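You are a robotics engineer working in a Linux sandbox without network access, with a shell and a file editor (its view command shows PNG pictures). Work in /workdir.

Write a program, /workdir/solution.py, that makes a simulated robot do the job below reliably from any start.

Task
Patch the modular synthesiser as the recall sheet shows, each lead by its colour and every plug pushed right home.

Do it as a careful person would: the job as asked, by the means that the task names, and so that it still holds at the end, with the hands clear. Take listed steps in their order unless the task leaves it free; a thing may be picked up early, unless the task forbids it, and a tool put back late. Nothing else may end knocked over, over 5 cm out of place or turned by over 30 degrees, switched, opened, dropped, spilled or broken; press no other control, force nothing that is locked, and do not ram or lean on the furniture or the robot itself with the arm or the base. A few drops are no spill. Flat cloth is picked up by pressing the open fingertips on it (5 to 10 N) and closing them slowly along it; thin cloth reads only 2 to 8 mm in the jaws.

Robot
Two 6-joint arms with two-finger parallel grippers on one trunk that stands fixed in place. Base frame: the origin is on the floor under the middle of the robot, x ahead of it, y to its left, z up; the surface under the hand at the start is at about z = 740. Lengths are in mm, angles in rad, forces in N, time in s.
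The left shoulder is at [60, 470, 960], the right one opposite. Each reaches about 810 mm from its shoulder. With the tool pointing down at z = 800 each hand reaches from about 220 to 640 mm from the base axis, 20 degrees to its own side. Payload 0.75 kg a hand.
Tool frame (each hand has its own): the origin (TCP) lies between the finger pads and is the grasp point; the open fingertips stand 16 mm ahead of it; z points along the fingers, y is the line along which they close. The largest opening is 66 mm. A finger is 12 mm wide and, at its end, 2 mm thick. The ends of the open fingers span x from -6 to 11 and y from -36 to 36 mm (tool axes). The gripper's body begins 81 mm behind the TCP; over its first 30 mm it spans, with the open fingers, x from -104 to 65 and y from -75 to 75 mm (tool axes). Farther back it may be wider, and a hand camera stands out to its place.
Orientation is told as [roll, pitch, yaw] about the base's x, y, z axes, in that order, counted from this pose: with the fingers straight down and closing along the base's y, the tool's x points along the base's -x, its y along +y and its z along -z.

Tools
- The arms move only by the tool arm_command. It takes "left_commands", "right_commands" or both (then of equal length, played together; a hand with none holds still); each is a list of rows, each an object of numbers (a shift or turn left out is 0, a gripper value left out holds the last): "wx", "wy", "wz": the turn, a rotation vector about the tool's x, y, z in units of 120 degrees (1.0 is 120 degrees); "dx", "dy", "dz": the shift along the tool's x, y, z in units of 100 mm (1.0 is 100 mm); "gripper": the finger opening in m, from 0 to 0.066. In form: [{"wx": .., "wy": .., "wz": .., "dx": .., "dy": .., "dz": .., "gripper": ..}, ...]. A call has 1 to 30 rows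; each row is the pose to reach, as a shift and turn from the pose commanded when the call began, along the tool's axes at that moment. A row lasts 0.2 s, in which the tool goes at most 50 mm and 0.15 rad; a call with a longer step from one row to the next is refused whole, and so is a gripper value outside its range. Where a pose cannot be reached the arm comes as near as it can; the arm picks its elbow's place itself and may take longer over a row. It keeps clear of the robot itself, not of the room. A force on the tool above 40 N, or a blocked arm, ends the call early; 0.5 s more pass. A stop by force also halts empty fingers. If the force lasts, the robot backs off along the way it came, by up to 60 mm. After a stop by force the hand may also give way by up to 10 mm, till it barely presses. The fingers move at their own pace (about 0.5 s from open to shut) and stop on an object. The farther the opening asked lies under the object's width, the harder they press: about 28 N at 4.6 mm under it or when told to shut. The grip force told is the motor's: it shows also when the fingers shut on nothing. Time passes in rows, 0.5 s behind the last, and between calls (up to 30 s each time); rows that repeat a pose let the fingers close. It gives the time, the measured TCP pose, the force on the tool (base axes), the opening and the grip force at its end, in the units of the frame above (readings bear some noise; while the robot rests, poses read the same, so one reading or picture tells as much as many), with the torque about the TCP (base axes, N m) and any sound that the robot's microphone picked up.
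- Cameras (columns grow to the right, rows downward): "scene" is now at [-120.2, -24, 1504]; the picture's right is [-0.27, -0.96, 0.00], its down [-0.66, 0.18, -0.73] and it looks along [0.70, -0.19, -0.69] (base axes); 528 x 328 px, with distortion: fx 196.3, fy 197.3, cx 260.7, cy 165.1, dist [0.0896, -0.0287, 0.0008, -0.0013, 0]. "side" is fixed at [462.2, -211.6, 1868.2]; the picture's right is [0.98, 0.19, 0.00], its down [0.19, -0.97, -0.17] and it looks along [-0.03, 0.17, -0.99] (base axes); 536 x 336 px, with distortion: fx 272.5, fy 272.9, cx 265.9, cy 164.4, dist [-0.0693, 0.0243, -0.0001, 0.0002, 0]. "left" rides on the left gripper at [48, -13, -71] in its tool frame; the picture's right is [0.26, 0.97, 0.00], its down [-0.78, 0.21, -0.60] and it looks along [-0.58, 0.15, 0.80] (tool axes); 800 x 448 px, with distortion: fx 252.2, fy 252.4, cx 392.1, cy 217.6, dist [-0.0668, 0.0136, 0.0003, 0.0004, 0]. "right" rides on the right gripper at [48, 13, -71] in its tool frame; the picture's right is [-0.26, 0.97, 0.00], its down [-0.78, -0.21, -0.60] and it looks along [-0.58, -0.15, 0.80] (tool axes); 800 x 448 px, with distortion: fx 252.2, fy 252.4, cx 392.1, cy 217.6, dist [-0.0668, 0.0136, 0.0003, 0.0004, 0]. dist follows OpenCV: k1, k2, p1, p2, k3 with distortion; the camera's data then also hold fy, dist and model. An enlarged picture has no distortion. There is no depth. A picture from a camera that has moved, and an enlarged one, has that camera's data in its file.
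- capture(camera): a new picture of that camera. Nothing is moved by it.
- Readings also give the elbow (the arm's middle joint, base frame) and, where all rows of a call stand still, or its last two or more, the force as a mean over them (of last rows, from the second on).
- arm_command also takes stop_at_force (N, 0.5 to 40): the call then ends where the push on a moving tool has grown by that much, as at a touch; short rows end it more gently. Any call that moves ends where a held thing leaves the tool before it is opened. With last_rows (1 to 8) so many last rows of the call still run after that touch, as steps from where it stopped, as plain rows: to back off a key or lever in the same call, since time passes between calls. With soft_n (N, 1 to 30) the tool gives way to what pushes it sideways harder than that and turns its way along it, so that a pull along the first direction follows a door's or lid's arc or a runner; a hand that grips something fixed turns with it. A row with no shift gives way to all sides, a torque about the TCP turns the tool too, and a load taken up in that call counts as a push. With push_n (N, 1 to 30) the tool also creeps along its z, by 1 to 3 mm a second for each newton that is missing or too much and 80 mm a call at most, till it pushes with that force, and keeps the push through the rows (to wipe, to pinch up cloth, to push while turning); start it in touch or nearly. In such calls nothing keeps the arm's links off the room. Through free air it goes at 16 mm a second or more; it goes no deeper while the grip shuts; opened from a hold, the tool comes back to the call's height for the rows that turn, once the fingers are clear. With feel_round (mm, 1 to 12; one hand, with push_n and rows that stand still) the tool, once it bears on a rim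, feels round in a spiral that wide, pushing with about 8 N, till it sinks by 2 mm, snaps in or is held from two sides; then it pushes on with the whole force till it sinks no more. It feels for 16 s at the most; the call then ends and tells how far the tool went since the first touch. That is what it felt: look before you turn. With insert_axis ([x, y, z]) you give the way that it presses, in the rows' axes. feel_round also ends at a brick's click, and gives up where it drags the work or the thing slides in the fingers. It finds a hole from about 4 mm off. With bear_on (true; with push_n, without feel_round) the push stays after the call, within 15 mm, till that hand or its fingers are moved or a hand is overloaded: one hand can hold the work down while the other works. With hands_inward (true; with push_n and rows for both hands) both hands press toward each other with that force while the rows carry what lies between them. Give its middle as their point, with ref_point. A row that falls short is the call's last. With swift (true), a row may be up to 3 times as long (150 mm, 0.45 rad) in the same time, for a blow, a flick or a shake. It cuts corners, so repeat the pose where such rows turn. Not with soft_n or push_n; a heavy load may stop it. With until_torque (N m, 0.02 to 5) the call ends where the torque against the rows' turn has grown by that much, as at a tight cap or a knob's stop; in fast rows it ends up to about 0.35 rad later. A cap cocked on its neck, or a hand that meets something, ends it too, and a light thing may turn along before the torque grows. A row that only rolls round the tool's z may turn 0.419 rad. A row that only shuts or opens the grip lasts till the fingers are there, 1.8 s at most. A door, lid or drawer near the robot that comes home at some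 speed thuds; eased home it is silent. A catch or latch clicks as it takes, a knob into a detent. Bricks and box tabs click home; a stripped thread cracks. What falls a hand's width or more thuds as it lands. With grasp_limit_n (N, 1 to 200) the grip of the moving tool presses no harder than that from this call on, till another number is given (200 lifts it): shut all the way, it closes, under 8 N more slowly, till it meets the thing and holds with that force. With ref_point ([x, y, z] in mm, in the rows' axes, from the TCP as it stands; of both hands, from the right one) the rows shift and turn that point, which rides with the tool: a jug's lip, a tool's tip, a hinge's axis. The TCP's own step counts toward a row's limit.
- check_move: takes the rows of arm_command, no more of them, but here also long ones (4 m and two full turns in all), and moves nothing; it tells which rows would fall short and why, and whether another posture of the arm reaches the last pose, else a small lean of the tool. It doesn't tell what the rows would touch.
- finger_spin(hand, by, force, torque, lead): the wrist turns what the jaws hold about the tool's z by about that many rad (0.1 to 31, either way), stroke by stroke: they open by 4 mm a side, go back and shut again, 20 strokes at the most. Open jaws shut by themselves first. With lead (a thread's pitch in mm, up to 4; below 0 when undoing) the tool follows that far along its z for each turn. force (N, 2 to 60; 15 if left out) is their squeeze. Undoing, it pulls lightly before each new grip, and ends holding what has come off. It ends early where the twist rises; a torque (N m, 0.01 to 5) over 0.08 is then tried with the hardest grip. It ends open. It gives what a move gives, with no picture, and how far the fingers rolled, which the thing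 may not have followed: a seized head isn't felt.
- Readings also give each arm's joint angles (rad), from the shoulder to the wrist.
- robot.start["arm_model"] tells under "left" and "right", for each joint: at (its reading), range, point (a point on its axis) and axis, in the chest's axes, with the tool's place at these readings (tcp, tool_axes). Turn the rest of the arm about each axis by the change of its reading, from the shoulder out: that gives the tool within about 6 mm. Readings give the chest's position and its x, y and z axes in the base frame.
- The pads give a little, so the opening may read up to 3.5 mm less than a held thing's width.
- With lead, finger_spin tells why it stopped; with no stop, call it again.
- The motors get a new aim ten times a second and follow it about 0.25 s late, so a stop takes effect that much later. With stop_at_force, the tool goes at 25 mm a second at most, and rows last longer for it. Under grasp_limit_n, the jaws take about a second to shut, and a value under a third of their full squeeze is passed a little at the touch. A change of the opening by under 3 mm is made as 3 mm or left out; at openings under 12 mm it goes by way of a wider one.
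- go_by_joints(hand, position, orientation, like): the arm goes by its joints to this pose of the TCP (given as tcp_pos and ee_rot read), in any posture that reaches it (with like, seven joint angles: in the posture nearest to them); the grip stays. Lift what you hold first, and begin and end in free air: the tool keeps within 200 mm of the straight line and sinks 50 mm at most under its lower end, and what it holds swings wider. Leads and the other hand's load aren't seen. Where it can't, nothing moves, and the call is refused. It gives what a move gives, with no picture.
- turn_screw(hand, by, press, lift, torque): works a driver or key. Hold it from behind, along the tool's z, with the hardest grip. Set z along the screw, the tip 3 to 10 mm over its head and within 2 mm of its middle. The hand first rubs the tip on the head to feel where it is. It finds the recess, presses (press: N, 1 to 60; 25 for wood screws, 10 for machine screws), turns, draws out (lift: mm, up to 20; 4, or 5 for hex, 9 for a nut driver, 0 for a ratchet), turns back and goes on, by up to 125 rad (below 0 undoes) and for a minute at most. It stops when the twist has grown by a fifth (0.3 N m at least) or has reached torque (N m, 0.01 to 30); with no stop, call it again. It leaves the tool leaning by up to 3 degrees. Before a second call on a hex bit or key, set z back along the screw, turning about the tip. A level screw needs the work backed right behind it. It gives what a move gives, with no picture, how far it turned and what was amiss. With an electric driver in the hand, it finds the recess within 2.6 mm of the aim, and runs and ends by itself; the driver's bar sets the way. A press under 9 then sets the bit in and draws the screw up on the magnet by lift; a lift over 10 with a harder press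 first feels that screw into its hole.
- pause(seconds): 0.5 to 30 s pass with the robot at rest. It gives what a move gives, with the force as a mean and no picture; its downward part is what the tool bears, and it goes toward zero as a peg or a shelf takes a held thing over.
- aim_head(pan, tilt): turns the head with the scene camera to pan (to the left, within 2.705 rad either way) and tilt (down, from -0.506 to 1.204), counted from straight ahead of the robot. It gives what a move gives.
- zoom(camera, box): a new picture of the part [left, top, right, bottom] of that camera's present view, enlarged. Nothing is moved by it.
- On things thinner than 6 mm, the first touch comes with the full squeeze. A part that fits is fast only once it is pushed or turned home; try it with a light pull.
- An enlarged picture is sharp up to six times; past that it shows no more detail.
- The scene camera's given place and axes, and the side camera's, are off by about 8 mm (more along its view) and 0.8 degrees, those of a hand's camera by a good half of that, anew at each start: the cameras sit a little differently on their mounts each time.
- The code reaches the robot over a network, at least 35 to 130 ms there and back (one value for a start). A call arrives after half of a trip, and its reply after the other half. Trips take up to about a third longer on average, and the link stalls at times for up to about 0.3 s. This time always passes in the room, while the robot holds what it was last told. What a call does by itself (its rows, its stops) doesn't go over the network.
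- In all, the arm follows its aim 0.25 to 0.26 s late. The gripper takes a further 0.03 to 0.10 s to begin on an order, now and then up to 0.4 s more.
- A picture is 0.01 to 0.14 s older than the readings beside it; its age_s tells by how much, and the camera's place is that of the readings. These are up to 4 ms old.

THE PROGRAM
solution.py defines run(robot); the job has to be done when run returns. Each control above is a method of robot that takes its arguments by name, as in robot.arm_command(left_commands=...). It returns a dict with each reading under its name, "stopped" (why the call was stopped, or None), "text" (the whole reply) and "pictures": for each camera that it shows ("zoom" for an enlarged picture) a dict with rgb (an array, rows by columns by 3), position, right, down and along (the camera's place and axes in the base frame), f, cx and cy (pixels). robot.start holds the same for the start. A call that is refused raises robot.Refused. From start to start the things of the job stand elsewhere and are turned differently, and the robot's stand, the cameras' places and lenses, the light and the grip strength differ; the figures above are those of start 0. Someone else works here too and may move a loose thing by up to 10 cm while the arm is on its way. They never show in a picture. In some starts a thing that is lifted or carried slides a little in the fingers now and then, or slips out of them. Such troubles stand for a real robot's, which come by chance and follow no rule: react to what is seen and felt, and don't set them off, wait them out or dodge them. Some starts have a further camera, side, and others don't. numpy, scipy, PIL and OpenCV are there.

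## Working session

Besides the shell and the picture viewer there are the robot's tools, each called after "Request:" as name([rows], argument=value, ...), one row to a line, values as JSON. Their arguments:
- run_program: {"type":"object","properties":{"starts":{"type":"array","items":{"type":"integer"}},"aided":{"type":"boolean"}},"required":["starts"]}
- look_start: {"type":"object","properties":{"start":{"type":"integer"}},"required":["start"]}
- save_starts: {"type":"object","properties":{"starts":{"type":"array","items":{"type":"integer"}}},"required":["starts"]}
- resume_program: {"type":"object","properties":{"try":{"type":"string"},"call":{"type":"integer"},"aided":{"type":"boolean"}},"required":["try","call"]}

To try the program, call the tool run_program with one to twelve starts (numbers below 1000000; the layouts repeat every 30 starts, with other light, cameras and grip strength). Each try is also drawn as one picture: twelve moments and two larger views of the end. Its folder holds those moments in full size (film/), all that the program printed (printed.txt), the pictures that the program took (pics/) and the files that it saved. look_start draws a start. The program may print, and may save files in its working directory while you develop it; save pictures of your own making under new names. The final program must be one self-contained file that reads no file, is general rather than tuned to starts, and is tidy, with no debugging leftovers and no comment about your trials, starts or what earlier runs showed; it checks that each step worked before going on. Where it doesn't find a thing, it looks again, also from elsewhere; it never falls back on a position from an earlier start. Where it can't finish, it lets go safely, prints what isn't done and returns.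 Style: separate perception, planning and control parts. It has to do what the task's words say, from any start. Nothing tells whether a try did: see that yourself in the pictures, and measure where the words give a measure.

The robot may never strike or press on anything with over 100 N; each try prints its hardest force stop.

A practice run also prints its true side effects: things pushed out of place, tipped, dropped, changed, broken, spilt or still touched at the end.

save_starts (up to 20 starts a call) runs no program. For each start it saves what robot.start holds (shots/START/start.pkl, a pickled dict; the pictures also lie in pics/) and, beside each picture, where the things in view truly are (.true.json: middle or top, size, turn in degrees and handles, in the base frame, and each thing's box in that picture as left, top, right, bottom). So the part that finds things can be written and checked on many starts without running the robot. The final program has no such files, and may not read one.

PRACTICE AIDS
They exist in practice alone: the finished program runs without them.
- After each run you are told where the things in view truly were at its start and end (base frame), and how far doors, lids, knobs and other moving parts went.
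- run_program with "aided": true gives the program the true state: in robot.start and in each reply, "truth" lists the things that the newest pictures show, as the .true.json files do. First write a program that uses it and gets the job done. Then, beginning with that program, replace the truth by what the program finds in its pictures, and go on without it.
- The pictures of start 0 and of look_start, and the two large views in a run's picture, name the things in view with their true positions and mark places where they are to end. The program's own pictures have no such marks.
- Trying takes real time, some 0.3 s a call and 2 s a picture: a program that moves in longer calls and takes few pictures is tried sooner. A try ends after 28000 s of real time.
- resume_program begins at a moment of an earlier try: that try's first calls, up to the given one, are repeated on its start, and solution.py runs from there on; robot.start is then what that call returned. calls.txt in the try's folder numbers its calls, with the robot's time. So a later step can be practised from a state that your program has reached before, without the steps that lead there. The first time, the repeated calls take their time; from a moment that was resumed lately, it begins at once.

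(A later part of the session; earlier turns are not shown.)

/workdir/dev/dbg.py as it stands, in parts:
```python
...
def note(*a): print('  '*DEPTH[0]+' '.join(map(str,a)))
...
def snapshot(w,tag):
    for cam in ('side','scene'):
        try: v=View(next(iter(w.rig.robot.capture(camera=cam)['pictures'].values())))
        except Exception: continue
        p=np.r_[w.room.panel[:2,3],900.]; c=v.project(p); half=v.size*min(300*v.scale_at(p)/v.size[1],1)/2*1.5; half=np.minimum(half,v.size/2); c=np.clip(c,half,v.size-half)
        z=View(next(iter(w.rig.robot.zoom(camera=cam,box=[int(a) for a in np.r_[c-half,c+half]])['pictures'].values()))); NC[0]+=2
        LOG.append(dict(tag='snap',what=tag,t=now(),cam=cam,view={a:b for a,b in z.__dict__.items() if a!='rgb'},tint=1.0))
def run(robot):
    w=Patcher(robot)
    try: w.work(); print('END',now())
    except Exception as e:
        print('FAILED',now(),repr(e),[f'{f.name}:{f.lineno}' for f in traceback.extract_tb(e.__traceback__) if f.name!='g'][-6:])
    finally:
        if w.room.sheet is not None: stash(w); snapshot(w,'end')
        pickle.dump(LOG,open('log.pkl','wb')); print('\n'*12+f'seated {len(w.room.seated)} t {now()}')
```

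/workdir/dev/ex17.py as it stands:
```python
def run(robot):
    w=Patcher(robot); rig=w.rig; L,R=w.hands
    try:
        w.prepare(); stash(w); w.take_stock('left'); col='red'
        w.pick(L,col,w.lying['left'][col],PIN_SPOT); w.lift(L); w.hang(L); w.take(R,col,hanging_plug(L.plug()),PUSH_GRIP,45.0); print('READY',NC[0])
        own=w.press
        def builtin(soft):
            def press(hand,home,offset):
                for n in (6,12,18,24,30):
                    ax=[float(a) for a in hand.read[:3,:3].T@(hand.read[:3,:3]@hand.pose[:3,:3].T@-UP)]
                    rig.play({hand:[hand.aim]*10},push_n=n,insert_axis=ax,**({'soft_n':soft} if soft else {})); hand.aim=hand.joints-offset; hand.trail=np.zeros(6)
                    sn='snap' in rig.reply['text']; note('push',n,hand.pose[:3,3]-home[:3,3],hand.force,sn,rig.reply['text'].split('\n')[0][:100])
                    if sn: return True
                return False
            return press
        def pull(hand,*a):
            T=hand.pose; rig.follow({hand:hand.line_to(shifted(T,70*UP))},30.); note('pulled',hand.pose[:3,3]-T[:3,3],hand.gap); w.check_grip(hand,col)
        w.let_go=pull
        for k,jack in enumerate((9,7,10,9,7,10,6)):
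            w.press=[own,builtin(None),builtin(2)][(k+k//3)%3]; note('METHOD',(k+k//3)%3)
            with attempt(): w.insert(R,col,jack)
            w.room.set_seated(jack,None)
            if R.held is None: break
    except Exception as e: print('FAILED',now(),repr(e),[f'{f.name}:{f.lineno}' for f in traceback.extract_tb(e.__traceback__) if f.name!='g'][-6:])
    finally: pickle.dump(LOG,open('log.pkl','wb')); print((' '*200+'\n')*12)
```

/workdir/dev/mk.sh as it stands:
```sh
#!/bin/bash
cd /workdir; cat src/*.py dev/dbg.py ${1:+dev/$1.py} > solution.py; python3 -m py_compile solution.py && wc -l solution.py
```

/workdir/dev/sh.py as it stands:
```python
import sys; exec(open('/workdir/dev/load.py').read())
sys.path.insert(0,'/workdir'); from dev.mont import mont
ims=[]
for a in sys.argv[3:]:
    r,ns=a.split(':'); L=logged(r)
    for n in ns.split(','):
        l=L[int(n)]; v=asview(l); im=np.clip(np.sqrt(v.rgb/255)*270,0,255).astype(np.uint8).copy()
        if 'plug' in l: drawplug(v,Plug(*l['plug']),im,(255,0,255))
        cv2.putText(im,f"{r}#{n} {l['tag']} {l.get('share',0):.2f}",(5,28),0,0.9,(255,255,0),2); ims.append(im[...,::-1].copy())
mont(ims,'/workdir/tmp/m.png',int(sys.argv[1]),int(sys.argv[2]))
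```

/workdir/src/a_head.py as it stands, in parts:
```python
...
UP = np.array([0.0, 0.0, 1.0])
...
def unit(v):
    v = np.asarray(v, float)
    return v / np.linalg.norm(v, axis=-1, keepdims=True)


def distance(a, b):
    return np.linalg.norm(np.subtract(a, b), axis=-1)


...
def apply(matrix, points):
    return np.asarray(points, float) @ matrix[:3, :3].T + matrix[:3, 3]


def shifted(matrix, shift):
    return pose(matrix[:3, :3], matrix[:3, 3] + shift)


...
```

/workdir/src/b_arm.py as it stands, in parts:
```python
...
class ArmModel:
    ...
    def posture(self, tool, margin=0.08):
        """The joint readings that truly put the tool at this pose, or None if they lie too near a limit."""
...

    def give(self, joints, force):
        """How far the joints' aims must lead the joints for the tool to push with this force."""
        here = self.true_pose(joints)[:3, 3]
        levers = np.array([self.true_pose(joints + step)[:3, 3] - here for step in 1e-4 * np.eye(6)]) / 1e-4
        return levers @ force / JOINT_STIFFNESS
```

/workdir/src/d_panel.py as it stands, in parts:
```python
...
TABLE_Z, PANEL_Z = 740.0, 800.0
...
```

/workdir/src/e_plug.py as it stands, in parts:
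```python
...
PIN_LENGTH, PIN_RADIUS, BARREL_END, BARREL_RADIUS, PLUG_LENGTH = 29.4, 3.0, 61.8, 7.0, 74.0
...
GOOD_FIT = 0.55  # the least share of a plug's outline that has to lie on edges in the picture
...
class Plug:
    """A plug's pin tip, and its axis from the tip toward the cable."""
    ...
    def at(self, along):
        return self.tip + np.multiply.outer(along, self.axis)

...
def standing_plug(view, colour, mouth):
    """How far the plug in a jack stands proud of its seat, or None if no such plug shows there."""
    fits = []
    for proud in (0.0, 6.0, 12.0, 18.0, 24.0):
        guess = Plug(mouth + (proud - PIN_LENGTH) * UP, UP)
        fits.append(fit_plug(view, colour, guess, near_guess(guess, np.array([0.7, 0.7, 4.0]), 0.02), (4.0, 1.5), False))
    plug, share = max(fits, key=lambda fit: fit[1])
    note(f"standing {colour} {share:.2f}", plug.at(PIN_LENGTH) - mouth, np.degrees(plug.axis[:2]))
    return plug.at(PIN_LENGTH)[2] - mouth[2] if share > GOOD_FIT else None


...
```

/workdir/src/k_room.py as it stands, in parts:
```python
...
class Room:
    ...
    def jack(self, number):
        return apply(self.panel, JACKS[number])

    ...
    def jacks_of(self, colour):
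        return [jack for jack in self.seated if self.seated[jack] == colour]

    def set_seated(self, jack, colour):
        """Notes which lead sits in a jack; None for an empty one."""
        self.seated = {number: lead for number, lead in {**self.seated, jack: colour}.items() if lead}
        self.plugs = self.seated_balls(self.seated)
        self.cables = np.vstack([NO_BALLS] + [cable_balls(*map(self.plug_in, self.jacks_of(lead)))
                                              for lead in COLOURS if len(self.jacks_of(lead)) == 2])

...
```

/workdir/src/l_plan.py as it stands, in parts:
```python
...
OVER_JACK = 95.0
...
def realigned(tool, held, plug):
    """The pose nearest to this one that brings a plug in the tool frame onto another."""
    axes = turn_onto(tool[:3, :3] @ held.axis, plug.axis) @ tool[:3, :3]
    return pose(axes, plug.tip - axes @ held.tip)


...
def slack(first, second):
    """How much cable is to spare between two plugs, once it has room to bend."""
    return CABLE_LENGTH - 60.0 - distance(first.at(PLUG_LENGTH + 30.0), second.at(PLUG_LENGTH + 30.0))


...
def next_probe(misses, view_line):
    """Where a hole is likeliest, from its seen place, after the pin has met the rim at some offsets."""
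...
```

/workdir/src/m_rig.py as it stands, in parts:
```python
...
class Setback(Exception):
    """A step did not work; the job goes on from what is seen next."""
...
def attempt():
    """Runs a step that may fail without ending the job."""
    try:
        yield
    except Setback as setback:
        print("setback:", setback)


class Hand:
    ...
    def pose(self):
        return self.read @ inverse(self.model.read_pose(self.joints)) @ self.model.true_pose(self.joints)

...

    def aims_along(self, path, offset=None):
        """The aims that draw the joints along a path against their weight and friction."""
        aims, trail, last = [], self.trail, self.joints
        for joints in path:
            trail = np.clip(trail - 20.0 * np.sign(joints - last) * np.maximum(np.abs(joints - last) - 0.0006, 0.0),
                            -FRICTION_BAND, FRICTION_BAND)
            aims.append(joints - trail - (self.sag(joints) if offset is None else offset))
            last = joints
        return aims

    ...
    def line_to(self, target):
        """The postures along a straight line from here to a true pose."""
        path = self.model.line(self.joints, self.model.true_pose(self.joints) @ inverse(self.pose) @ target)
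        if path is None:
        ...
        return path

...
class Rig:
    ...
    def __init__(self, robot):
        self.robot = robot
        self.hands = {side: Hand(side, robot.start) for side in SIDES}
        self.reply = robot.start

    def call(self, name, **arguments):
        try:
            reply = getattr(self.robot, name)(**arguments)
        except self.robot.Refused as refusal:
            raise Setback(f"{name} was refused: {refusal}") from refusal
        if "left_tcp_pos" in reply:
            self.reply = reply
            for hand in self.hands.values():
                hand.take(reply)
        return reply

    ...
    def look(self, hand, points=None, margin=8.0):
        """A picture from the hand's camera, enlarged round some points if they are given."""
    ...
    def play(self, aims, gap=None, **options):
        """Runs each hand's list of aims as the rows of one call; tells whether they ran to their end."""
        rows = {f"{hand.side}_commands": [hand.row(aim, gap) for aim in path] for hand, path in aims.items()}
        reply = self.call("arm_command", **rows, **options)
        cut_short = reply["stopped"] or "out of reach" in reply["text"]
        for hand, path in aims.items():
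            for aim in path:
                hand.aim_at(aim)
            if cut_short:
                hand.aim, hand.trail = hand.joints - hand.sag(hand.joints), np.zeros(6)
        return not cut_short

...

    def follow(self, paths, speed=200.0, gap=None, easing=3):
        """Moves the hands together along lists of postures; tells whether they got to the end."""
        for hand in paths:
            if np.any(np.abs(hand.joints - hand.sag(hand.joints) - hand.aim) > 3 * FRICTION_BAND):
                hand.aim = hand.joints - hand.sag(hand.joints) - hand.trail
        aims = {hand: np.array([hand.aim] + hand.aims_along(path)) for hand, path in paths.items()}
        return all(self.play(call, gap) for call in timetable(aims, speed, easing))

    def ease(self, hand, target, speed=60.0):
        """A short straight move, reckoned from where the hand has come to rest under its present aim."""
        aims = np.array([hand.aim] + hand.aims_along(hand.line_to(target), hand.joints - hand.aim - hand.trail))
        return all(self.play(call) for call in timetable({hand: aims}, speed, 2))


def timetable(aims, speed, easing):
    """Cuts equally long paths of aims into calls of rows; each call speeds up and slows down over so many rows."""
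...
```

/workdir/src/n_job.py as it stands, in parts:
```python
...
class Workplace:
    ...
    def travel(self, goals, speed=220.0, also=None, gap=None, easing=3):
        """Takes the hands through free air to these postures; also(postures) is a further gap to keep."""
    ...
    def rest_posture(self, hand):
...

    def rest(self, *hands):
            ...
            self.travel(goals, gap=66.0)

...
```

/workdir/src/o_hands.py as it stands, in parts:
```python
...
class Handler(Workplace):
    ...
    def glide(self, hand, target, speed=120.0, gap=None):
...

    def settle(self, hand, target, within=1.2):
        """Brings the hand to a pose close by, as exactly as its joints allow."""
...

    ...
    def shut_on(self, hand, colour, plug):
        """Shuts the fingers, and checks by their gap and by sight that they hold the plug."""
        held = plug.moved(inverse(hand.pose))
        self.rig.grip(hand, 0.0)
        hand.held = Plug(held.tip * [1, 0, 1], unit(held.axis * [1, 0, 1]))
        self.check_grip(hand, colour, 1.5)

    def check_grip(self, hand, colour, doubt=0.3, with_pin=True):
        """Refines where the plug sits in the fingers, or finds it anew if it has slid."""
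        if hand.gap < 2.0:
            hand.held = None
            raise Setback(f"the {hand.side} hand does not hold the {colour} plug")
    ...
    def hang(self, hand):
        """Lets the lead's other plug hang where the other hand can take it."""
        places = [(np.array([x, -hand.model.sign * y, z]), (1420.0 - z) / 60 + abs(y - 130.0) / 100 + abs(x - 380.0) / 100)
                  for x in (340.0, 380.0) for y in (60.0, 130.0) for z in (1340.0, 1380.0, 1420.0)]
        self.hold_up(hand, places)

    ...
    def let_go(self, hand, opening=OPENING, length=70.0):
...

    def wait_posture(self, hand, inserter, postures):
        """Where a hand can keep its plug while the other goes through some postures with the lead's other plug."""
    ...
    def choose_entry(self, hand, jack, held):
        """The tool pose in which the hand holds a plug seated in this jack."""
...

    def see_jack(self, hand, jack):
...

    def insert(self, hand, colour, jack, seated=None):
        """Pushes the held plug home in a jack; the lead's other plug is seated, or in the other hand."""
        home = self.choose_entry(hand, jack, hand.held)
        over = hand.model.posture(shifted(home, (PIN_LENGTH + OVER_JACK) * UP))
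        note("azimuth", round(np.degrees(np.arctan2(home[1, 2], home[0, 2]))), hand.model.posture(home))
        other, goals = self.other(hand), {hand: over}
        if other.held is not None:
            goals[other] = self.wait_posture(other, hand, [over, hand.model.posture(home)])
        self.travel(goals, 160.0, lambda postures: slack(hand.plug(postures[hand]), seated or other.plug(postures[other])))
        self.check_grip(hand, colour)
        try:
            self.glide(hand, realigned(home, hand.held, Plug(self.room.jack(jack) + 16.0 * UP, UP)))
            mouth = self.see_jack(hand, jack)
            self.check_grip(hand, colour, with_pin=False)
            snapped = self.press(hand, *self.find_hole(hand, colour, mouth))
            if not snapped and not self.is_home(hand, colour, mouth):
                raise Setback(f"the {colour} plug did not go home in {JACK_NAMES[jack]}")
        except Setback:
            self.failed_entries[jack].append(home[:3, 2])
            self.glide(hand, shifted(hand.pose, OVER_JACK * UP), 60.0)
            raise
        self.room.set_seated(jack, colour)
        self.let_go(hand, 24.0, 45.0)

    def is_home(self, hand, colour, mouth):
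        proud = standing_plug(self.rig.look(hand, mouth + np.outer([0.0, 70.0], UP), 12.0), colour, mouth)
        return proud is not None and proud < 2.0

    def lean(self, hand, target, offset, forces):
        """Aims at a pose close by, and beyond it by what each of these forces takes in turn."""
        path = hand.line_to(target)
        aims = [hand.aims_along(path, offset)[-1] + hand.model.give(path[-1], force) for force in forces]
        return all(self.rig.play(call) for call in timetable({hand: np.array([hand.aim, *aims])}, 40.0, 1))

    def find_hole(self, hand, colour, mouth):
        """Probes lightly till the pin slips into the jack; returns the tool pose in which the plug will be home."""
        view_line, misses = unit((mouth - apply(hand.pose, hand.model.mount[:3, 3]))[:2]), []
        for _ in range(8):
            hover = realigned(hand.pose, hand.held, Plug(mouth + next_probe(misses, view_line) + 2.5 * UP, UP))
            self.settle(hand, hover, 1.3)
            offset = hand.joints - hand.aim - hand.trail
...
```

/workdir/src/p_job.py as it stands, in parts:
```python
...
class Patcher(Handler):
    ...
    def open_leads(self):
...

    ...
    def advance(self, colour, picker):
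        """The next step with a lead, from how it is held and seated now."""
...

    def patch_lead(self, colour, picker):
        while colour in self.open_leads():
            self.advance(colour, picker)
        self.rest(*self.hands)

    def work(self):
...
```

```bash
cd /workdir; python3 - <<'E'
import re
def sub(f,a,b,n=1):
    s=open(f).read(); assert s.count(a)>=1,(f,a); open(f,'w').write(s.replace(a,b,n))
f='src/m_rig.py'
sub(f,'''        self.reply = robot.start

''','''        self.reply, self.sounds = robot.start, collections.Counter()

''')
sub(f,'''        if "left_tcp_pos" in reply:
''','''        self.sounds.update(sound for sound in ("snap", "pop") if sound in reply["text"].partition("heard:")[2])
        if "left_tcp_pos" in reply:
''')
sub(f,'''            if cut_short:
''','''            if cut_short or "push_n" in options:
''')
sub(f,'''    def follow(self, paths''','''    def bear(self, hand, direction, force, rows=10):
        """Pushes along a direction with a force, and gives way to the sides."""
        axis = hand.pose[:3, :3].T @ direction
        return self.play({hand: [hand.aim] * rows}, push_n=force, insert_axis=list(map(float, axis)), soft_n=2)

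    def follow(self, paths''')
f='src/b_arm.py'
s=open(f).read(); s=s[:s.index('\n    def give(')]+'\n\n'; s=re.sub(r'JOINT_STIFFNESS = .*\n','',s); open(f,'w').write(s)
f='src/o_hands.py'
s=open(f).read(); s=s[:s.index('    def insert(')]+'''    def insert(self, hand, colour, jack, seated=None):
        """Pushes the held plug home in a jack; the lead's other plug is seated, or in the other hand."""
        home = self.choose_entry(hand, jack, hand.held)
        over = hand.model.posture(shifted(home, (PIN_LENGTH + OVER_JACK) * UP))
        note("azimuth", round(np.degrees(np.arctan2(home[1, 2], home[0, 2]))), hand.model.posture(home))
        other, goals = self.other(hand), {hand: over}
        if other.held is not None:
            goals[other] = self.wait_posture(other, hand, [over, hand.model.posture(home)])
        self.travel(goals, 160.0, lambda postures: slack(hand.plug(postures[hand]), seated or other.plug(postures[other])))
        for holder in goals:
            self.check_grip(holder, colour)
        try:
            self.glide(hand, realigned(home, hand.held, Plug(self.room.jack(jack) + 16.0 * UP, UP)))
            mouth = self.see_jack(hand, jack)
            self.check_grip(hand, colour, with_pin=False)
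            self.find_hole(hand, colour, mouth)
            self.press(hand, colour, mouth)
        except Setback:
            self.failed_entries[jack].append(home[:3, 2])
            self.draw_out(hand, colour)
            raise
        self.room.set_seated(jack, colour)
        self.let_go(hand, 24.0, 45.0)

    def find_hole(self, hand, colour, mouth):
        """Probes lightly till the pin slips into the jack."""
        view_line, misses = unit((mouth - apply(hand.pose, hand.model.mount[:3, 3]))[:2]), []
        for _ in range(8):
            hover = realigned(hand.pose, hand.held, Plug(mouth + next_probe(misses, view_line) + 2.5 * UP, UP))
            self.settle(hand, hover, 1.3)
            offset = hand.offset()
            for _ in range(3):
                self.rig.ease(hand, shifted(hover, (hand.pose[2, 3] - hover[2, 3] - 4.5) * UP), 40.0, offset)
                tip = hand.plug().tip - mouth
                note("probe", tip, hand.force)
                if tip[2] < -3.5:
                    return
            misses.append(tip[:2])
            self.rig.ease(hand, shifted(hand.pose, 5.0 * UP), 40.0, offset)
        raise Setback(f"the {colour} plug does not find the hole")

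    def press(self, hand, colour, mouth):
        """Pushes the held plug down, harder and harder, till it is heard or seen to be home."""
        snaps = self.rig.sounds["snap"]
        for force in (8, 14, 19, 24, 29):
            went_on = self.rig.bear(hand, -UP, force)
            proud = hand.plug().at(PIN_LENGTH)[2] - mouth[2]
            note(f"push {force} {proud:.1f}", hand.force, self.rig.sounds["snap"] > snaps)
            if self.rig.sounds["snap"] > snaps:
                return
            if not went_on or proud > 20.0 and force > 10:
                break
        plug = standing_plug(self.rig.look(hand, mouth + np.outer([0.0, 70.0], UP), 12.0), colour, mouth)
        if plug is None or plug.at(PIN_LENGTH)[2] - mouth[2] > 2.0:
            raise Setback(f"the {colour} plug did not go home")

    def draw_out(self, hand, colour):
        """Pulls the held plug straight up out of its jack, and raises it."""
        for force in (8, 16, 24, 30, 30, 30):
            if hand.gap < 2.0 or hand.plug().tip[2] > PANEL_Z - 10.0:
                self.glide(hand, shifted(hand.pose, (PANEL_Z + OVER_JACK - hand.plug().tip[2]) * UP), 60.0)
                return
            self.rig.bear(hand, UP, force, 6)
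            note(f"pull {force}", hand.plug().tip[2] - PANEL_Z, hand.force)
        self.let_go(hand, 24.0, 45.0)
        raise Setback(f"the {colour} plug can't be pulled out")


'''
open(f,'w').write(s)
sub(f,'''        places = [(np.array([x, -hand.model.sign * y, z]), (1420.0 - z) / 60 + abs(y - 130.0) / 100 + abs(x - 380.0) / 100)
                  for x in (340.0, 380.0) for y in (60.0, 130.0) for z in (1340.0, 1380.0, 1420.0)]
''','''        places = [(np.array([x, -hand.model.sign * y, z]), (1410.0 - z) / 60)
                  for x, y in self.rng.uniform([265.0, 30.0], [315.0, 80.0], (3, 2)) for z in (1340.0, 1380.0, 1410.0)]
''')
sub(f,'''        self.check_grip(hand, colour, 1.5)
''','''        try:
            self.check_grip(hand, colour, 1.5)
        except Setback:
            self.let_go(hand)
            raise
''')
f='src/m_rig.py'
sub(f,'''    def ease(self, hand, target, speed=60.0):
        """A short straight move, reckoned from where the hand has come to rest under its present aim."""
        aims = np.array([hand.aim] + hand.aims_along(hand.line_to(target), hand.joints - hand.aim - hand.trail))
        return all(self.play(call) for call in timetable({hand: aims}, speed, 2))
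''','''    def ease(self, hand, target, speed=60.0, offset=None):
        """A short straight move, reckoned from how far the joints rest from their aim in free air."""
        aims = np.array([hand.aim] + hand.aims_along(hand.line_to(target), hand.offset() if offset is None else offset))
        return all(self.play(call) for call in timetable({hand: aims}, speed, 2))
''')
sub(f,'''    def aims_along(self''','''    def offset(self):
        """How far the joints rest from their aim, friction aside."""
        return self.joints - self.aim - self.trail

    def aims_along(self''')
f='src/e_plug.py'
sub(f,'''"""How far the plug in a jack stands proud of its seat, or None if no such plug shows there."""''','''"""The plug of this colour that stands in a jack, home or not; None if it does not show there."""''')
sub(f,"return plug.at(PIN_LENGTH)[2] - mouth[2] if share > GOOD_FIT else None","return plug if share > GOOD_FIT else None")
f='src/p_job.py'
sub(f,'''    def patch_lead(self, colour, picker):
        while colour in self.open_leads():
            self.advance(colour, picker)
        self.rest(*self.hands)
''','''    def recover(self, colour):
        """After a setback: sees what the hands still hold, and takes the empty ones out of the way."""
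        for hand in self.hands:
            if hand.held is not None:
                with attempt():
                    self.check_grip(hand, colour)
        for hand in self.hands:
            if hand.held is None and distance(hand.joints, self.rest_posture(hand)) > 0.1:
                with attempt():
                    self.let_go(hand)
                with attempt():
                    self.rest(hand)

    def patch_lead(self, colour, picker):
        while colour in self.open_leads():
            try:
                self.advance(colour, picker)
            except Setback as setback:
                print("setback:", setback)
                snapshot(self, "setback")
                self.setbacks[colour] += 1
                if self.setbacks[colour] > 4:
                    raise
                self.recover(colour)
                if all(hand.held is None for hand in self.hands):
                    if self.room.jacks_of(colour):
                        raise
                    break
        self.rest(*self.hands)
        snapshot(self, colour)
''')
sub('dev/dbg.py',"""print('\\n'*12+f'seated""","""print((' '*200+'\\n')*12+f'seated""")
E
dev/mk.sh; grep -n "lean\|give(" src/*.py | head
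```

```text
1942 solution.py
src/a_head.py:117:    """Axes of a tool that leans from straight down toward an azimuth, and is rolled about its fingers."""
```

Request:
run_program(starts=[31,32,33,35])

```text
start 31: the program ran to its end; ended at 288 s after 194 calls; force stops 0; side effects: modular red lead is still touched; picture: runs/026_start31/film.png
truly, at the start (base frame, mm): yellow patch lead middle [318.0, 241.0, 743.0]; yellow patch plug middle [446.0, 253.0, 747.0], turned 89.0 degrees; yellow patch plug middle [442.0, 207.0, 747.0], turned 85.0 degrees; white patch lead middle [305.0, -437.0, 743.0]; white patch plug middle [430.0, -411.0, 747.0], turned 91.0 degrees; white patch plug middle [431.0, -456.0, 747.0], turned 91.0 degrees; blue patch lead middle [317.0, 145.0, 743.0]; blue patch plug middle [443.0, 167.0, 747.0], turned 90.0 degrees; blue patch plug middle [443.0, 122.0, 747.0], turned 90.0 degrees; green patch lead middle [347.0, -344.0, 743.0]; green patch plug middle [474.0, -324.0, 747.0], turned 88.0 degrees; green patch plug middle [472.0, -369.0, 747.0], turned 88.0 degrees; red patch lead middle [477.0, 262.0, 743.0]; red patch plug middle [585.0, 216.0, 747.0], turned 73.0 degrees; red patch plug middle [572.0, 173.0, 747.0], turned 73.0 degrees; purple patch lead middle [289.0, -574.0, 743.0]
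truly, at the end (base frame, mm): yellow patch lead middle [323.0, 246.0, 743.0]; yellow patch plug middle [448.0, 228.0, 747.0], turned 72.0 degrees; yellow patch plug middle [444.0, 208.0, 747.0], turned 82.0 degrees; white patch lead middle [305.0, -437.0, 743.0]; white patch plug middle [430.0, -411.0, 747.0], turned 91.0 degrees; white patch plug middle [431.0, -456.0, 747.0], turned 91.0 degrees; blue patch lead middle [317.0, 145.0, 743.0]; blue patch plug middle [443.0, 167.0, 747.0], turned 90.0 degrees; blue patch plug middle [443.0, 122.0, 747.0], turned 90.0 degrees; green patch lead middle [410.0, -147.0, 848.0]; green patch plug middle [379.0, -183.0, 808.0], turned -18.0 degrees; green patch plug middle [409.0, -66.0, 809.0], turned 0.0 degrees; red patch lead middle [277.0, 79.0, 1379.0]; red patch plug middle [274.0, 70.0, 1190.0], turned 7.0 degrees; red patch plug middle [261.0, 27.0, 1389.0], turned 1.0 degrees; purple patch lead middle [289.0, -574.0, 743.0]
7', 'work:1887', 'patch_lead:1869', 'advance:1847', 'check_grip:1548']
                                                                                                                                                                                                        
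                                                                                                                                                                                                        
                                                                                                                                                                                                        
                                                                                                                                                                                                        
                                                                                                                                                                                                        
                                                                                                                                                                                                        
                                                                                                                                                                                                        
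                                                                                                                                                                                                        
                                                                                                                                                                                                        
                                                                                                                                                                                                        
                                                                                                                                                                                                        
                                                                                                                                                                                                        
seated 2 t 286.7

start 32: the program ran to its end; ended at 418 s after 301 calls; force stops 0; side effects: modular yellow lead a is still touched; picture: runs/026_start32/film.png
truly, at the start (base frame, mm): yellow patch lead middle [316.0, 280.0, 743.0]; yellow patch plug middle [443.0, 302.0, 747.0], turned 90.0 degrees; yellow patch plug middle [443.0, 257.0, 747.0], turned 90.0 degrees; white patch lead middle [456.0, -288.0, 746.0]; white patch plug middle [573.0, -255.0, 747.0], turned 62.0 degrees; white patch plug middle [552.0, -294.0, 747.0], turned 62.0 degrees; blue patch lead middle [379.0, 201.0, 743.0]; blue patch plug middle [506.0, 190.0, 747.0], turned 75.0 degrees; blue patch plug middle [494.0, 146.0, 747.0], turned 75.0 degrees; green patch lead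 middle [333.0, -256.0, 743.0]; green patch plug middle [460.0, -253.0, 747.0], turned 81.0 degrees; green patch plug middle [453.0, -297.0, 747.0], turned 85.0 degrees; red patch lead middle [308.0, 405.0, 743.0]; red patch plug middle [435.0, 395.0, 747.0], turned 75.0 degrees; red patch plug middle [423.0, 351.0, 747.0], turned 75.0 degrees; purple patch lead middle [338.0, -448.0, 743.0]
truly, at the end (base frame, mm): yellow patch lead middle [419.0, 20.0, 951.0]; yellow patch plug middle [316.0, 34.0, 933.0], turned -75.0 degrees; yellow patch plug middle [430.0, -36.0, 808.0], turned 83.0 degrees; white patch lead middle [421.0, -365.0, 746.0]; white patch plug middle [521.0, -284.0, 747.0], turned 96.0 degrees; white patch plug middle [498.0, -316.0, 747.0], turned 95.0 degrees; blue patch lead middle [379.0, 201.0, 743.0]; blue patch plug middle [506.0, 190.0, 747.0], turned 75.0 degrees; blue patch plug middle [494.0, 146.0, 747.0], turned 75.0 degrees; green patch lead middle [381.0, -230.0, 914.0]; green patch plug middle [327.0, -240.0, 808.0], turned 178.0 degrees; green patch plug middle [399.0, -144.0, 808.0], turned 74.0 degrees; red patch lead middle [308.0, 405.0, 743.0]; red patch plug middle [435.0, 395.0, 747.0], turned 75.0 degrees; red patch plug middle [423.0, 351.0, 747.0], turned 75.0 degrees; purple patch lead middle [340.0, -454.0, 743.0]
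7', 'patch_lead:1869', 'advance:1840', 'insert:1730', 'see_jack:1715']
                                                                                                                                                                                                        
                                                                                                                                                                                                        
                                                                                                                                                                                                        
                                                                                                                                                                                                        
                                                                                                                                                                                                        
                                                                                                                                                                                                        
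                                                                                                                                                                                                        
                                                                                                                                                                                                        
                                                                                                                                                                                                        
                                                                                                                                                                                                        
                                                                                                                                                                                                        
                                                                                                                                                                                                        
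seated 3 t 416.7

start 33: the program ran to its end; ended at 564 s after 371 calls; force stops 0; side effects: modular white lead b is still touched; picture: runs/026_start33/film.png
truly, at the start (base frame, mm): yellow patch lead middle [432.0, 242.0, 743.0]; yellow patch plug middle [538.0, 220.0, 747.0], turned 92.0 degrees; yellow patch plug middle [540.0, 175.0, 747.0], turned 92.0 degrees; white patch lead middle [303.0, -394.0, 743.0]; white patch plug middle [425.0, -357.0, 747.0], turned 96.0 degrees; white patch plug middle [430.0, -402.0, 747.0], turned 96.0 degrees; blue patch lead middle [317.0, 228.0, 743.0]; blue patch plug middle [445.0, 218.0, 747.0], turned 79.0 degrees; blue patch plug middle [434.0, 175.0, 747.0], turned 76.0 degrees; green patch lead middle [315.0, -292.0, 743.0]; green patch plug middle [441.0, -273.0, 747.0], turned 88.0 degrees; green patch plug middle [440.0, -318.0, 747.0], turned 88.0 degrees; red patch lead middle [260.0, 323.0, 743.0]; red patch plug middle [367.0, 393.0, 747.0], turned 113.0 degrees; red patch plug middle [385.0, 352.0, 747.0], turned 113.0 degrees; purple patch lead middle [433.0, -468.0, 743.0]
truly, at the end (base frame, mm): yellow patch lead middle [396.0, 90.0, 883.0]; yellow patch plug middle [354.0, 33.0, 808.0], turned -56.0 degrees; yellow patch plug middle [350.0, 88.0, 808.0], turned 101.0 degrees; white patch lead middle [373.0, 2.0, 937.0]; white patch plug middle [308.0, 85.0, 808.0], turned 17.0 degrees; white patch plug middle [365.0, -81.0, 929.0], turned 98.0 degrees; blue patch lead middle [317.0, 226.0, 743.0]; blue patch plug middle [438.0, 199.0, 747.0], turned 66.0 degrees; blue patch plug middle [434.0, 175.0, 747.0], turned 76.0 degrees; green patch lead middle [373.0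, -101.0, 919.0]; green patch plug middle [323.0, -138.0, 808.0], turned -114.0 degrees; green patch plug middle [358.0, -23.0, 808.0], turned 103.0 degrees; red patch lead middle [260.0, 323.0, 743.0]; red patch plug middle [367.0, 393.0, 747.0], turned 113.0 degrees; red patch plug middle [385.0, 352.0, 747.0], turned 113.0 degrees; purple patch lead middle [433.0, -468.0, 743.0]
, 'patch_lead:1869', 'advance:1840', 'insert:1731', 'check_grip:1548']
                                                                                                                                                                                                        
                                                                                                                                                                                                        
                                                                                                                                                                                                        
                                                                                                                                                                                                        
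                                                                                                                                                                                                        
                                                                                                                                                                                                        
                                                                                                                                                                                                        
                                                                                                                                                                                                        
                                                                                                                                                                                                        
                                                                                                                                                                                                        
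                                                                                                                                                                                                        
                                                                                                                                                                                                        
seated 5 t 563.3

start 35: the program ran to its end; ended at 451 s after 315 calls; force stops 0; side effects: modular white lead b is still touched; picture: runs/026_start35/film.png
truly, at the start (base frame, mm): yellow patch lead middle [329.0, 228.0, 743.0]; yellow patch plug middle [454.0, 256.0, 747.0], turned 93.0 degrees; yellow patch plug middle [456.0, 211.0, 747.0], turned 93.0 degrees; white patch lead middle [314.0, -430.0, 743.0]; white patch plug middle [440.0, -411.0, 747.0], turned 88.0 degrees; white patch plug middle [439.0, -456.0, 747.0], turned 88.0 degrees; blue patch lead middle [310.0, 160.0, 743.0]; blue patch plug middle [437.0, 173.0, 747.0], turned 86.0 degrees; blue patch plug middle [434.0, 128.0, 747.0], turned 86.0 degrees; green patch lead middle [279.0, -344.0, 743.0]; green patch plug middle [403.0, -310.0, 747.0], turned 95.0 degrees; green patch plug middle [407.0, -354.0, 747.0], turned 95.0 degrees; red patch lead middle [344.0, 344.0, 743.0]; red patch plug middle [471.0, 361.0, 747.0], turned 87.0 degrees; red patch plug middle [469.0, 316.0, 747.0], turned 87.0 degrees; purple patch lead middle [279.0, -540.0, 743.0]
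truly, at the end (base frame, mm): yellow patch lead middle [439.0, 47.0, 898.0]; yellow patch plug middle [385.0, -3.0, 808.0], turned -54.0 degrees; yellow patch plug middle [383.0, 53.0, 808.0], turned 90.0 degrees; white patch lead middle [275.0, 83.0, 1242.0]; white patch plug middle [252.0, 78.0, 1030.0], turned -50.0 degrees; white patch plug middle [311.0, 49.0, 1439.0], turned -101.0 degrees; blue patch lead middle [310.0, 160.0, 743.0]; blue patch plug middle [437.0, 173.0, 747.0], turned 86.0 degrees; blue patch plug middle [434.0, 128.0, 747.0], turned 86.0 degrees; green patch lead middle [333.0, -139.0, 845.0]; green patch plug middle [387.0, -59.0, 808.0], turned -88.0 degrees; green patch plug middle [347.0, -173.0, 808.0], turned 64.0 degrees; red patch lead middle [344.0, 344.0, 743.0]; red patch plug middle [471.0, 361.0, 747.0], turned 87.0 degrees; red patch plug middle [469.0, 316.0, 747.0], turned 87.0 degrees; purple patch lead middle [279.0, -540.0, 743.0]
7', 'work:1887', 'patch_lead:1869', 'advance:1847', 'check_grip:1548']
                                                                                                                                                                                                        
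                                                                                                                                                                                                        
                                                                                                                                                                                                        
                                                                                                                                                                                                        
                                                                                                                                                                                                        
                                                                                                                                                                                                        
                                                                                                                                                                                                        
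                                                                                                                                                                                                        
                                                                                                                                                                                                        
                                                                                                                                                                                                        
                                                                                                                                                                                                        
                                                                                                                                                                                                        
seated 4 t 449.8
```

View /workdir/runs/026_start33/film.png

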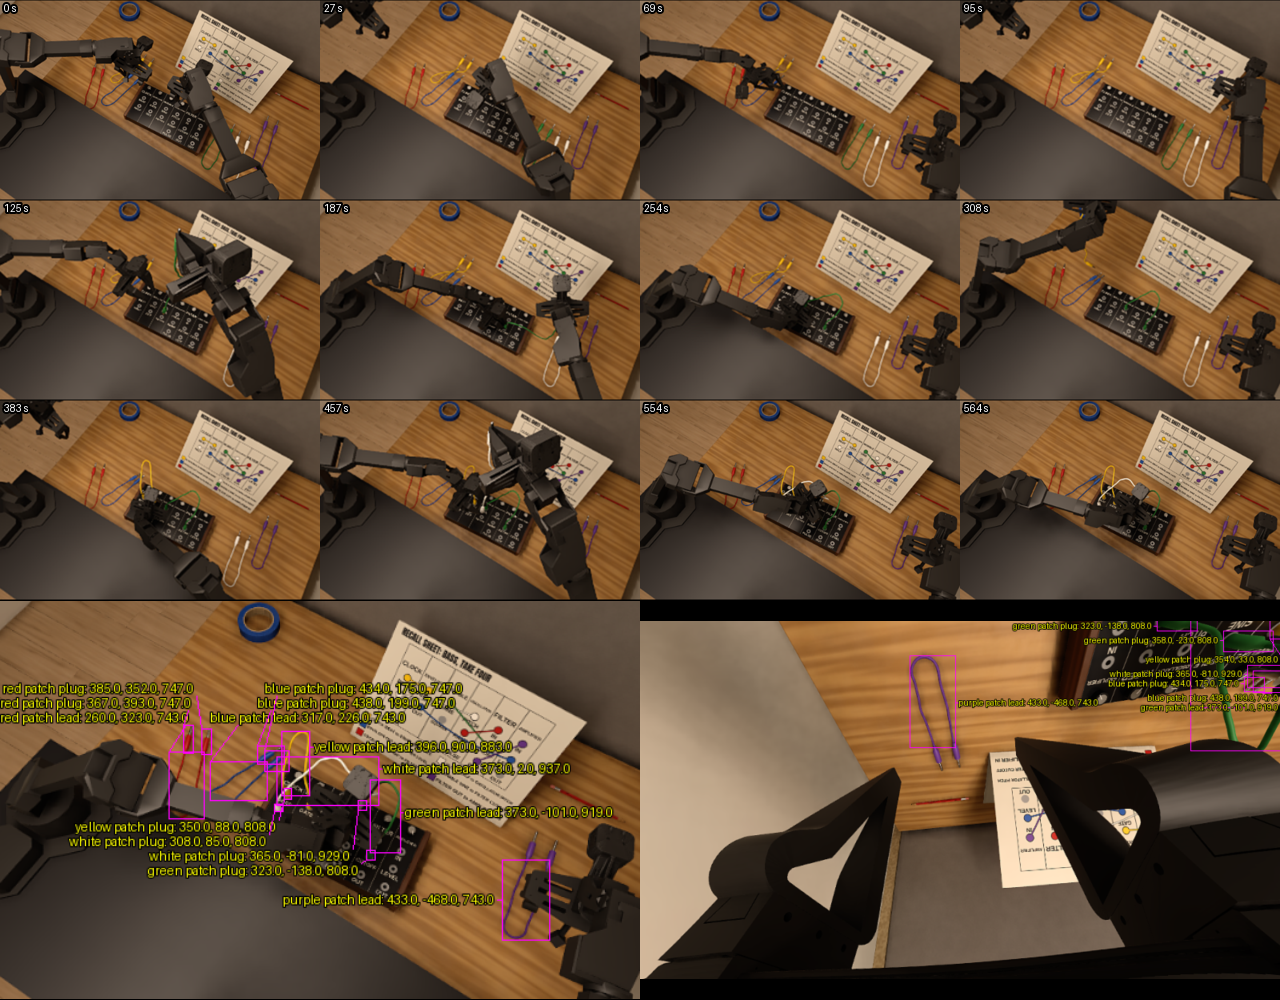

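```bash
cd /workdir; cat > dev/lg.sh <<'E'
#!/bin/bash
# condensed log
grep -v '^\s*$' runs/$(printf %03d ${1%.*})_start${1#*.}/printed.txt | grep -v "chose at 0\|fit#[0-9]* \(0\.[89]\|1\.0\)\|swing [012]\|^ *lying\|probe\|azimuth\|down \[" | cut -c1-${2:-150}
E
chmod +x dev/lg.sh; dev/lg.sh 26.33 | sed 's/^ *//' | tr '\n' '|' | fold -w 4000
```

```text
>prepare t=0 c=0|panel [315.7 -55.4 800. ] 3.983968004578688 0.38735913265140176|>take_stock left t=80 c=45|>take_stock right t=85 c=49|>patch_lead green right t=92 c=53|plan green [('left', 10), ('left', 4)]|>pick right green t=95 c=54|grip#22 right 1.5 0.97|holds at 13.7 slant -90.0 [-0.2  9.8] 4.8|grip#23 right 0.3 0.94|holds at 13.7 slant -89.3 [-0.   9.7] 4.8|>lift right t=106 c=65|plan green [('left', 10), ('left', 4)]|>hang right t=117 c=68|grip#24 right 0.3 0.96|holds at 13.7 slant -89.2 [-0.   9.8] 4.8|>take left green t=121 c=70|hangs [ 266.8  -66.8 1026.8] [ 0.  -0.1  1. ]|grip#33 left 1.5 0.95|holds at 49.2 slant 50.6 [0.3 4.9] 12.7|plan green [('left', 10), ('left', 4)]|>insert left green 10 t=168 c=87|grip#34 left 0.3 0.90|holds at 49.1 slant 50.5 [0.3 5.1] 12.7|grip#35 right 0.3 0.96|holds at 13.7 slant -89.2 [-0.1  9.9] 4.8|jack 0.67 [0.2 1.  0.6]|grip#37 left 0.3 0.84|holds at 49.1 slant 50.5 [0.3 5.1] 12.7|push 8 18.5 [-1.4  3.7  6.6] False|push 14 14.8 [-1.4  3.6 11.3] False|push 19 6.6 [-1.1  3.  15.3] False|push 24 -1.1 [-1.5  3.9 20.4] True|plan green [('left', 4)]|>hand_over right green t=193 c=102|handover [230.2 -61.  989.4] [-0.7 -0.7  0.1]|grip#38 right 0.3 0.93|holds at 13.7 slant -88.9 [-0.   9.6] 4.8|setback: no clear way was found|>recover green t=197 c=108|grip#41 right 0.3 0.91|holds at 13.7 slant -88.7 [-0.   9.5] 4.8|plan green [('left', 4)]|>hand_over right green t=209 c=112|handover [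 294.6   13.3 1031.5] [-0.7 -0.7 -0. ]|grip#42 right 0.3 0.94|holds at 13.3 slant -88.8 [-0.   9.2] 4.8|grip#46 left 1.5 0.68|holds at 50.0 slant 48.8 [0.4 4.3] 12.1|grip#47 left 0.3 0.79|holds at 50.0 slant 48.8 [0.4 4.2] 12.2|plan green [('left', 4)]|>insert left green 4 t=228 c=126|grip#48 left 0.3 0.94|holds at 50.0 slant 48.8 [0.3 4.3] 12.2|jack 0.72 [-1.6  0.3  1.4]|grip#50 left 0.3 0.84|holds at 50.0 slant 48.8 [0.3 4.1] 12.2|push 8 11.4 [-0.7  3.1  5.9] False|push 14 10.3 [-2.5  5.1 12.4] False|push 19 9.3 [-2.4  4.6 17.4] False|push 24 -1.2 [-1.6  4.3 20.1] True|>take_stock right t=274 c=158|>patch_lead yellow left t=280 c=162|plan yellow [('right', 0), ('right', 2)]|>pick left yellow t=283 c=163|grip#58 left 1.5 0.83|holds at 14.1 slant -90.1 [0.3 8.1] 4.8|grip#59 left 0.3 0.85|holds at 14.0 slant -90.3 [0.2 8.1] 4.8|>lift left t=299 c=177|plan yellow [('right', 0), ('right', 2)]|>hang left t=311 c=180|grip#60 left 0.3 0.87|holds at 14.0 slant -90.0 [0.  8.3] 4.8|>take right yellow t=315 c=182|hangs [ 283.1   30.1 1038.2] [0.3 0.3 0.9]|grip#67 right 1.5 0.98|holds at 49.8 slant 51.0 [0.  4.2] 12.6|plan yellow [('right', 0), ('right', 2)]|>insert right yellow 0 t=328 c=194|grip#68 right 0.3 0.94|holds at 49.7 slant 51.3 [0.  4.5] 12.6|grip#69 left 0.3 0.85|holds at 14.1 slant -89.7 [0.4 8. ] 4.8|jack 0.68 [-0.7  0.1  0.9]|grip#71 right 0.3 0.96|holds at 49.7 slant 51.3 [-0.   4.5] 12.6|push 8 18.5 [-2.4 -2.5  6.1] False|push 14 12.4 [-2.  -3.3 10.7] False|push 19 9.8 [-1.2 -2.1 15.5] False|push 24 -0.8 [-2.  -3.1 20.1] True|plan yellow [('right', 2)]|>hand_over left yellow t=356 c=210|handover [ 281.6  114.5 1042.4] [-0.8  0.6  0.1]|grip#72 left 0.3 0.84|holds at 13.7 slant -89.5 [0.3 7.6] 4.8|grip#76 right 1.5 0.84|holds at 48.2 slant 51.6 [-0.   5.7] 12.3|grip#77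 right 0.3 0.96|holds at 48.1 slant 51.6 [-0.   5.7] 12.3|plan yellow [('right', 2)]|>insert right yellow 2 t=375 c=224|grip#78 right 0.3 0.95|holds at 48.0 slant 51.4 [0.  5.9] 12.3|jack 0.65 [-1.1  0.1  1.3]|grip#80 right 0.3 0.92|holds at 48.2 slant 51.4 [0.  5.6] 12.3|push 8 17.6 [-2.  -3.9  6.9] False|push 14 11.5 [-2.1 -4.4 11.7] False|push 19 9.6 [-1.2 -3.5 16.4] False|push 24 -1.0 [-1.6 -4.5 20.6] True|>take_stock left t=407 c=245|>patch_lead white right t=413 c=249|plan white [('left', 1), ('left', 6)]|>pick right white t=416 c=250|grip#88 right 1.5 0.88|holds at 14.2 slant -90.4 [0.  9.7] 4.8|grip#89 right 0.3 0.89|holds at 14.2 slant -91.1 [0.  9.8] 4.8|>lift right t=429 c=262|plan white [('left', 1), ('left', 6)]|>hang right t=441
 c=265|grip#90 right 0.3 0.79|holds at 14.2 slant -90.6 [0.1 9.6] 4.8|>take left white t=445 c=267|hangs [ 273.2  -45.8 1027.6] [ 0. -0.  1.]|fit#95 0.71 [-0.4 -1.6 -1.1] 0.3|grip#96 left 1.5 0.80|holds at 50.7 slant 52.0 [0.4 3.4] 12.7|plan white [('left', 1), ('left', 6)]|>insert left white 1 t=462 c=280|grip#97 left 0.3 0.92|holds at 51.2 slant 51.1 [0.3 3.3] 12.7|grip#98 right 0.3 0.75|holds at 14.2 slant -90.4 [0.  9.7] 4.8|jack 0.64 [-1.  -0.2  0.3]|grip#100 left 0.3 0.90|holds at 51.4 slant 50.9 [0.3 3. ] 12.7|push 8 12.0 [-2.1  2.9  5.4] False|push 14 10.3 [-3.7  3.3 12.9] False|push 19 0.2 [-3.   2.9 15.8] True|plan white [('left', 6)]|>hand_over right white t=491 c=297|handover [ 283.2   12.4 1065.4] [-0.5 -0.7 -0.5]|grip#101 right 0.3 0.87|holds at 14.2 slant -90.2 [0.1 9.6] 4.8|fit#102 0.65 [ 9.1  1.1 -2.7] 5.3|fit#103 0.63 [-2.1  0.1  1.2] 1.3|fit#104 0.59 [-2.1 -0.6  0.1] 0.3|grip#105 left 1.5 0.40|grip#105 left 4.0 0.59|holds at 54.5 slant 46.9 [ 0.4 -5. ] 12.1|grip#106 left 0.3 0.64|holds at 54.4 slant 46.9 [ 0.4 -4.9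] 12.1|plan white [('left', 6)]|>insert left white 6 t=517 c=313|chose at 1.48|grip#107 left 0.3 0.59|holds at 54.2 slant 47.1 [ 0.3 -4.6] 12.0|jack 0.75 [-1.8  0.3  1.4]|grip#109 left 0.3 0.49|setback: the white plug does not show in the left hand|>recover white t=528 c=323|grip#112 left 0.3 0.57|holds at 54.1 slant 47.3 [ 0.3 -4.3] 12.0|plan white [('left', 6)]|>insert left white 6 t=528 c=324|chose at 2.47|grip#113 left 0.3 0.61|holds at 54.1 slant 47.3 [ 0.3 -4.1] 12.0|jack 0.71 [-1.4  0.4  1.3]|grip#115 left 0.3 0.51|setback: the white plug does not show in the left hand|>recover white t=536 c=334|grip#118 left 0.3 0.59|holds at 54.0 slant 47.5 [ 0.4 -4.2] 12.0|plan white [('left', 6)]|>insert left white 6 t=536 c=335|chose at 3.43|grip#119 left 0.3 0.59|holds at 54.0 slant 47.5 [ 0.4 -4.3] 12.0|jack 0.72 [-1.7  0.6  1.2]|grip#121 left 0.3 0.47|grip#121 left 10.0 0.55|setback: the white plug does not show in the left hand|>recover white t=544 c=345|grip#124 left 0.3 0.57|holds at 54.0 slant 47.5 [ 0.4 -4.1] 12.0|plan white [('left', 6)]|>insert left white 6 t=544 c=346|chose at 4.40|grip#125 left 0.3 0.61|holds at 54.0 slant 47.6 [ 0.4 -4.1] 12.0|jack 0.72 [-0.3  0.7  0.1]|grip#127 left 0.3 0.50|setback: the white plug does not show in the left hand|>recover white t=553 c=356|grip#130 left 0.3 0.64|holds at 54.0 slant 47.6 [ 0.3 -4.2] 12.0|plan white [('left', 6)]|>insert left white 6 t=553 c=357|chose at 4.41|grip#131 left 0.3 0.62|holds at 54.0 slant 47.6 [ 0.4 -3.9] 12.0|jack 0.71 [-1.5  0.3  1.2]|grip#133 left 0.3 0.48|setback: the white plug does not show in the left hand|FAILED 563.3 Setback('the white plug does not show in the left hand') ['run:1937', 'work:1887', 'patch_lead:1869', 'advance:1840', 'insert:1731', 'che|seated 5 t 563.3|
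```

```bash
cd /workdir; cat > dev/sb.sh <<'E'
#!/bin/bash
# setbacks with context: run.start [lines before] [max setbacks]
for a in $1; do echo "== $a"; grep -v '^\s*$' runs/$(printf %03d ${a%.*})_start${a#*.}/printed.txt | sed 's/^ *//' | grep -v "^chose at 0" | grep -m${3:-20} -B${2:-3} "^setback\|STOPPED\|HEARD\|FAILED\|^END" | cut -c1-130 | tr '\n' '|' | sed 's/|--|/\n/g'; echo; done
E
chmod +x dev/sb.sh; dev/sb.sh "26.31 26.32 26.35" 5 3; python3 dev/sh.py 3 530 26.33:102,103,104,105,107,109
```

```text
== 26.31
grip#51 left 0.3 0.29|grip#51 left 4.0 0.69|grip#51 left 10.0 0.91|holds at 6.8 slant -113.7 [ 0.9 -5. ] 3.6|>lift left t=258 c=153|HEARD heard: thud|plan yellow [('right', 0), ('right', 2)]|>hang left t=269 c=156|grip#52 left 0.3 0.21|setback: the yellow plug does not show in the left hand|>recover yellow t=272 c=162|grip#55 left 0.3 0.12|grip#55 left 10.0 0.23|setback: the yellow plug does not show in the left hand|
== 26.32
plan yellow [('right', 2)]|>hand_over left yellow t=332 c=216|handover [233.2  68.5 986. ] [-0.6  0.8  0.3]|grip#64 left 0.3 0.96|holds at 15.0 slant -90.2 [0.3 7.7] 5.0|setback: a free move was cut short (None)|>recover yellow t=338 c=223|grip#67 left 0.3 0.95|holds at 14.9 slant -90.2 [0.3 7.6] 5.0|setback: the right hand was stopped (None)|STOPPED stopped in row 9 (right hand): the arm was blocked; the commanded pose is now the measured one|
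== 26.35
fit#64 0.82 [-0.6 -0.6  3.5] 11.7|fit#65 0.83 [ 0.8  0.1 -0. ] 0.4|fit#66 0.84 [ 0.1 -1.1 -1.1] 0.3|grip#67 right 1.5 0.82|holds at 48.3 slant 50.8 [0.1 5.2] 12.7|setback: the left hand can't reach [ 355.   36. 1040.]|>recover yellow t=321 c=209|grip#70 right 0.3 0.86|holds at 48.6 slant 50.5 [0.2 4.9] 12.7|setback: the left hand can't reach [ 355.   36. 1040.]
grip#83 right 0.3 0.75|holds at 15.0 slant -90.9 [0.1 8. ] 4.8|fit#84 0.78 [-0.   8.9  1.2] 4.3|fit#85 0.66 [ 2.  -3.7 -1. ] 3.0|fit#86 0.55 [-0.3 -2.   0.3] 0.9|setback: the white plug is not where the left hand looked for it|
```

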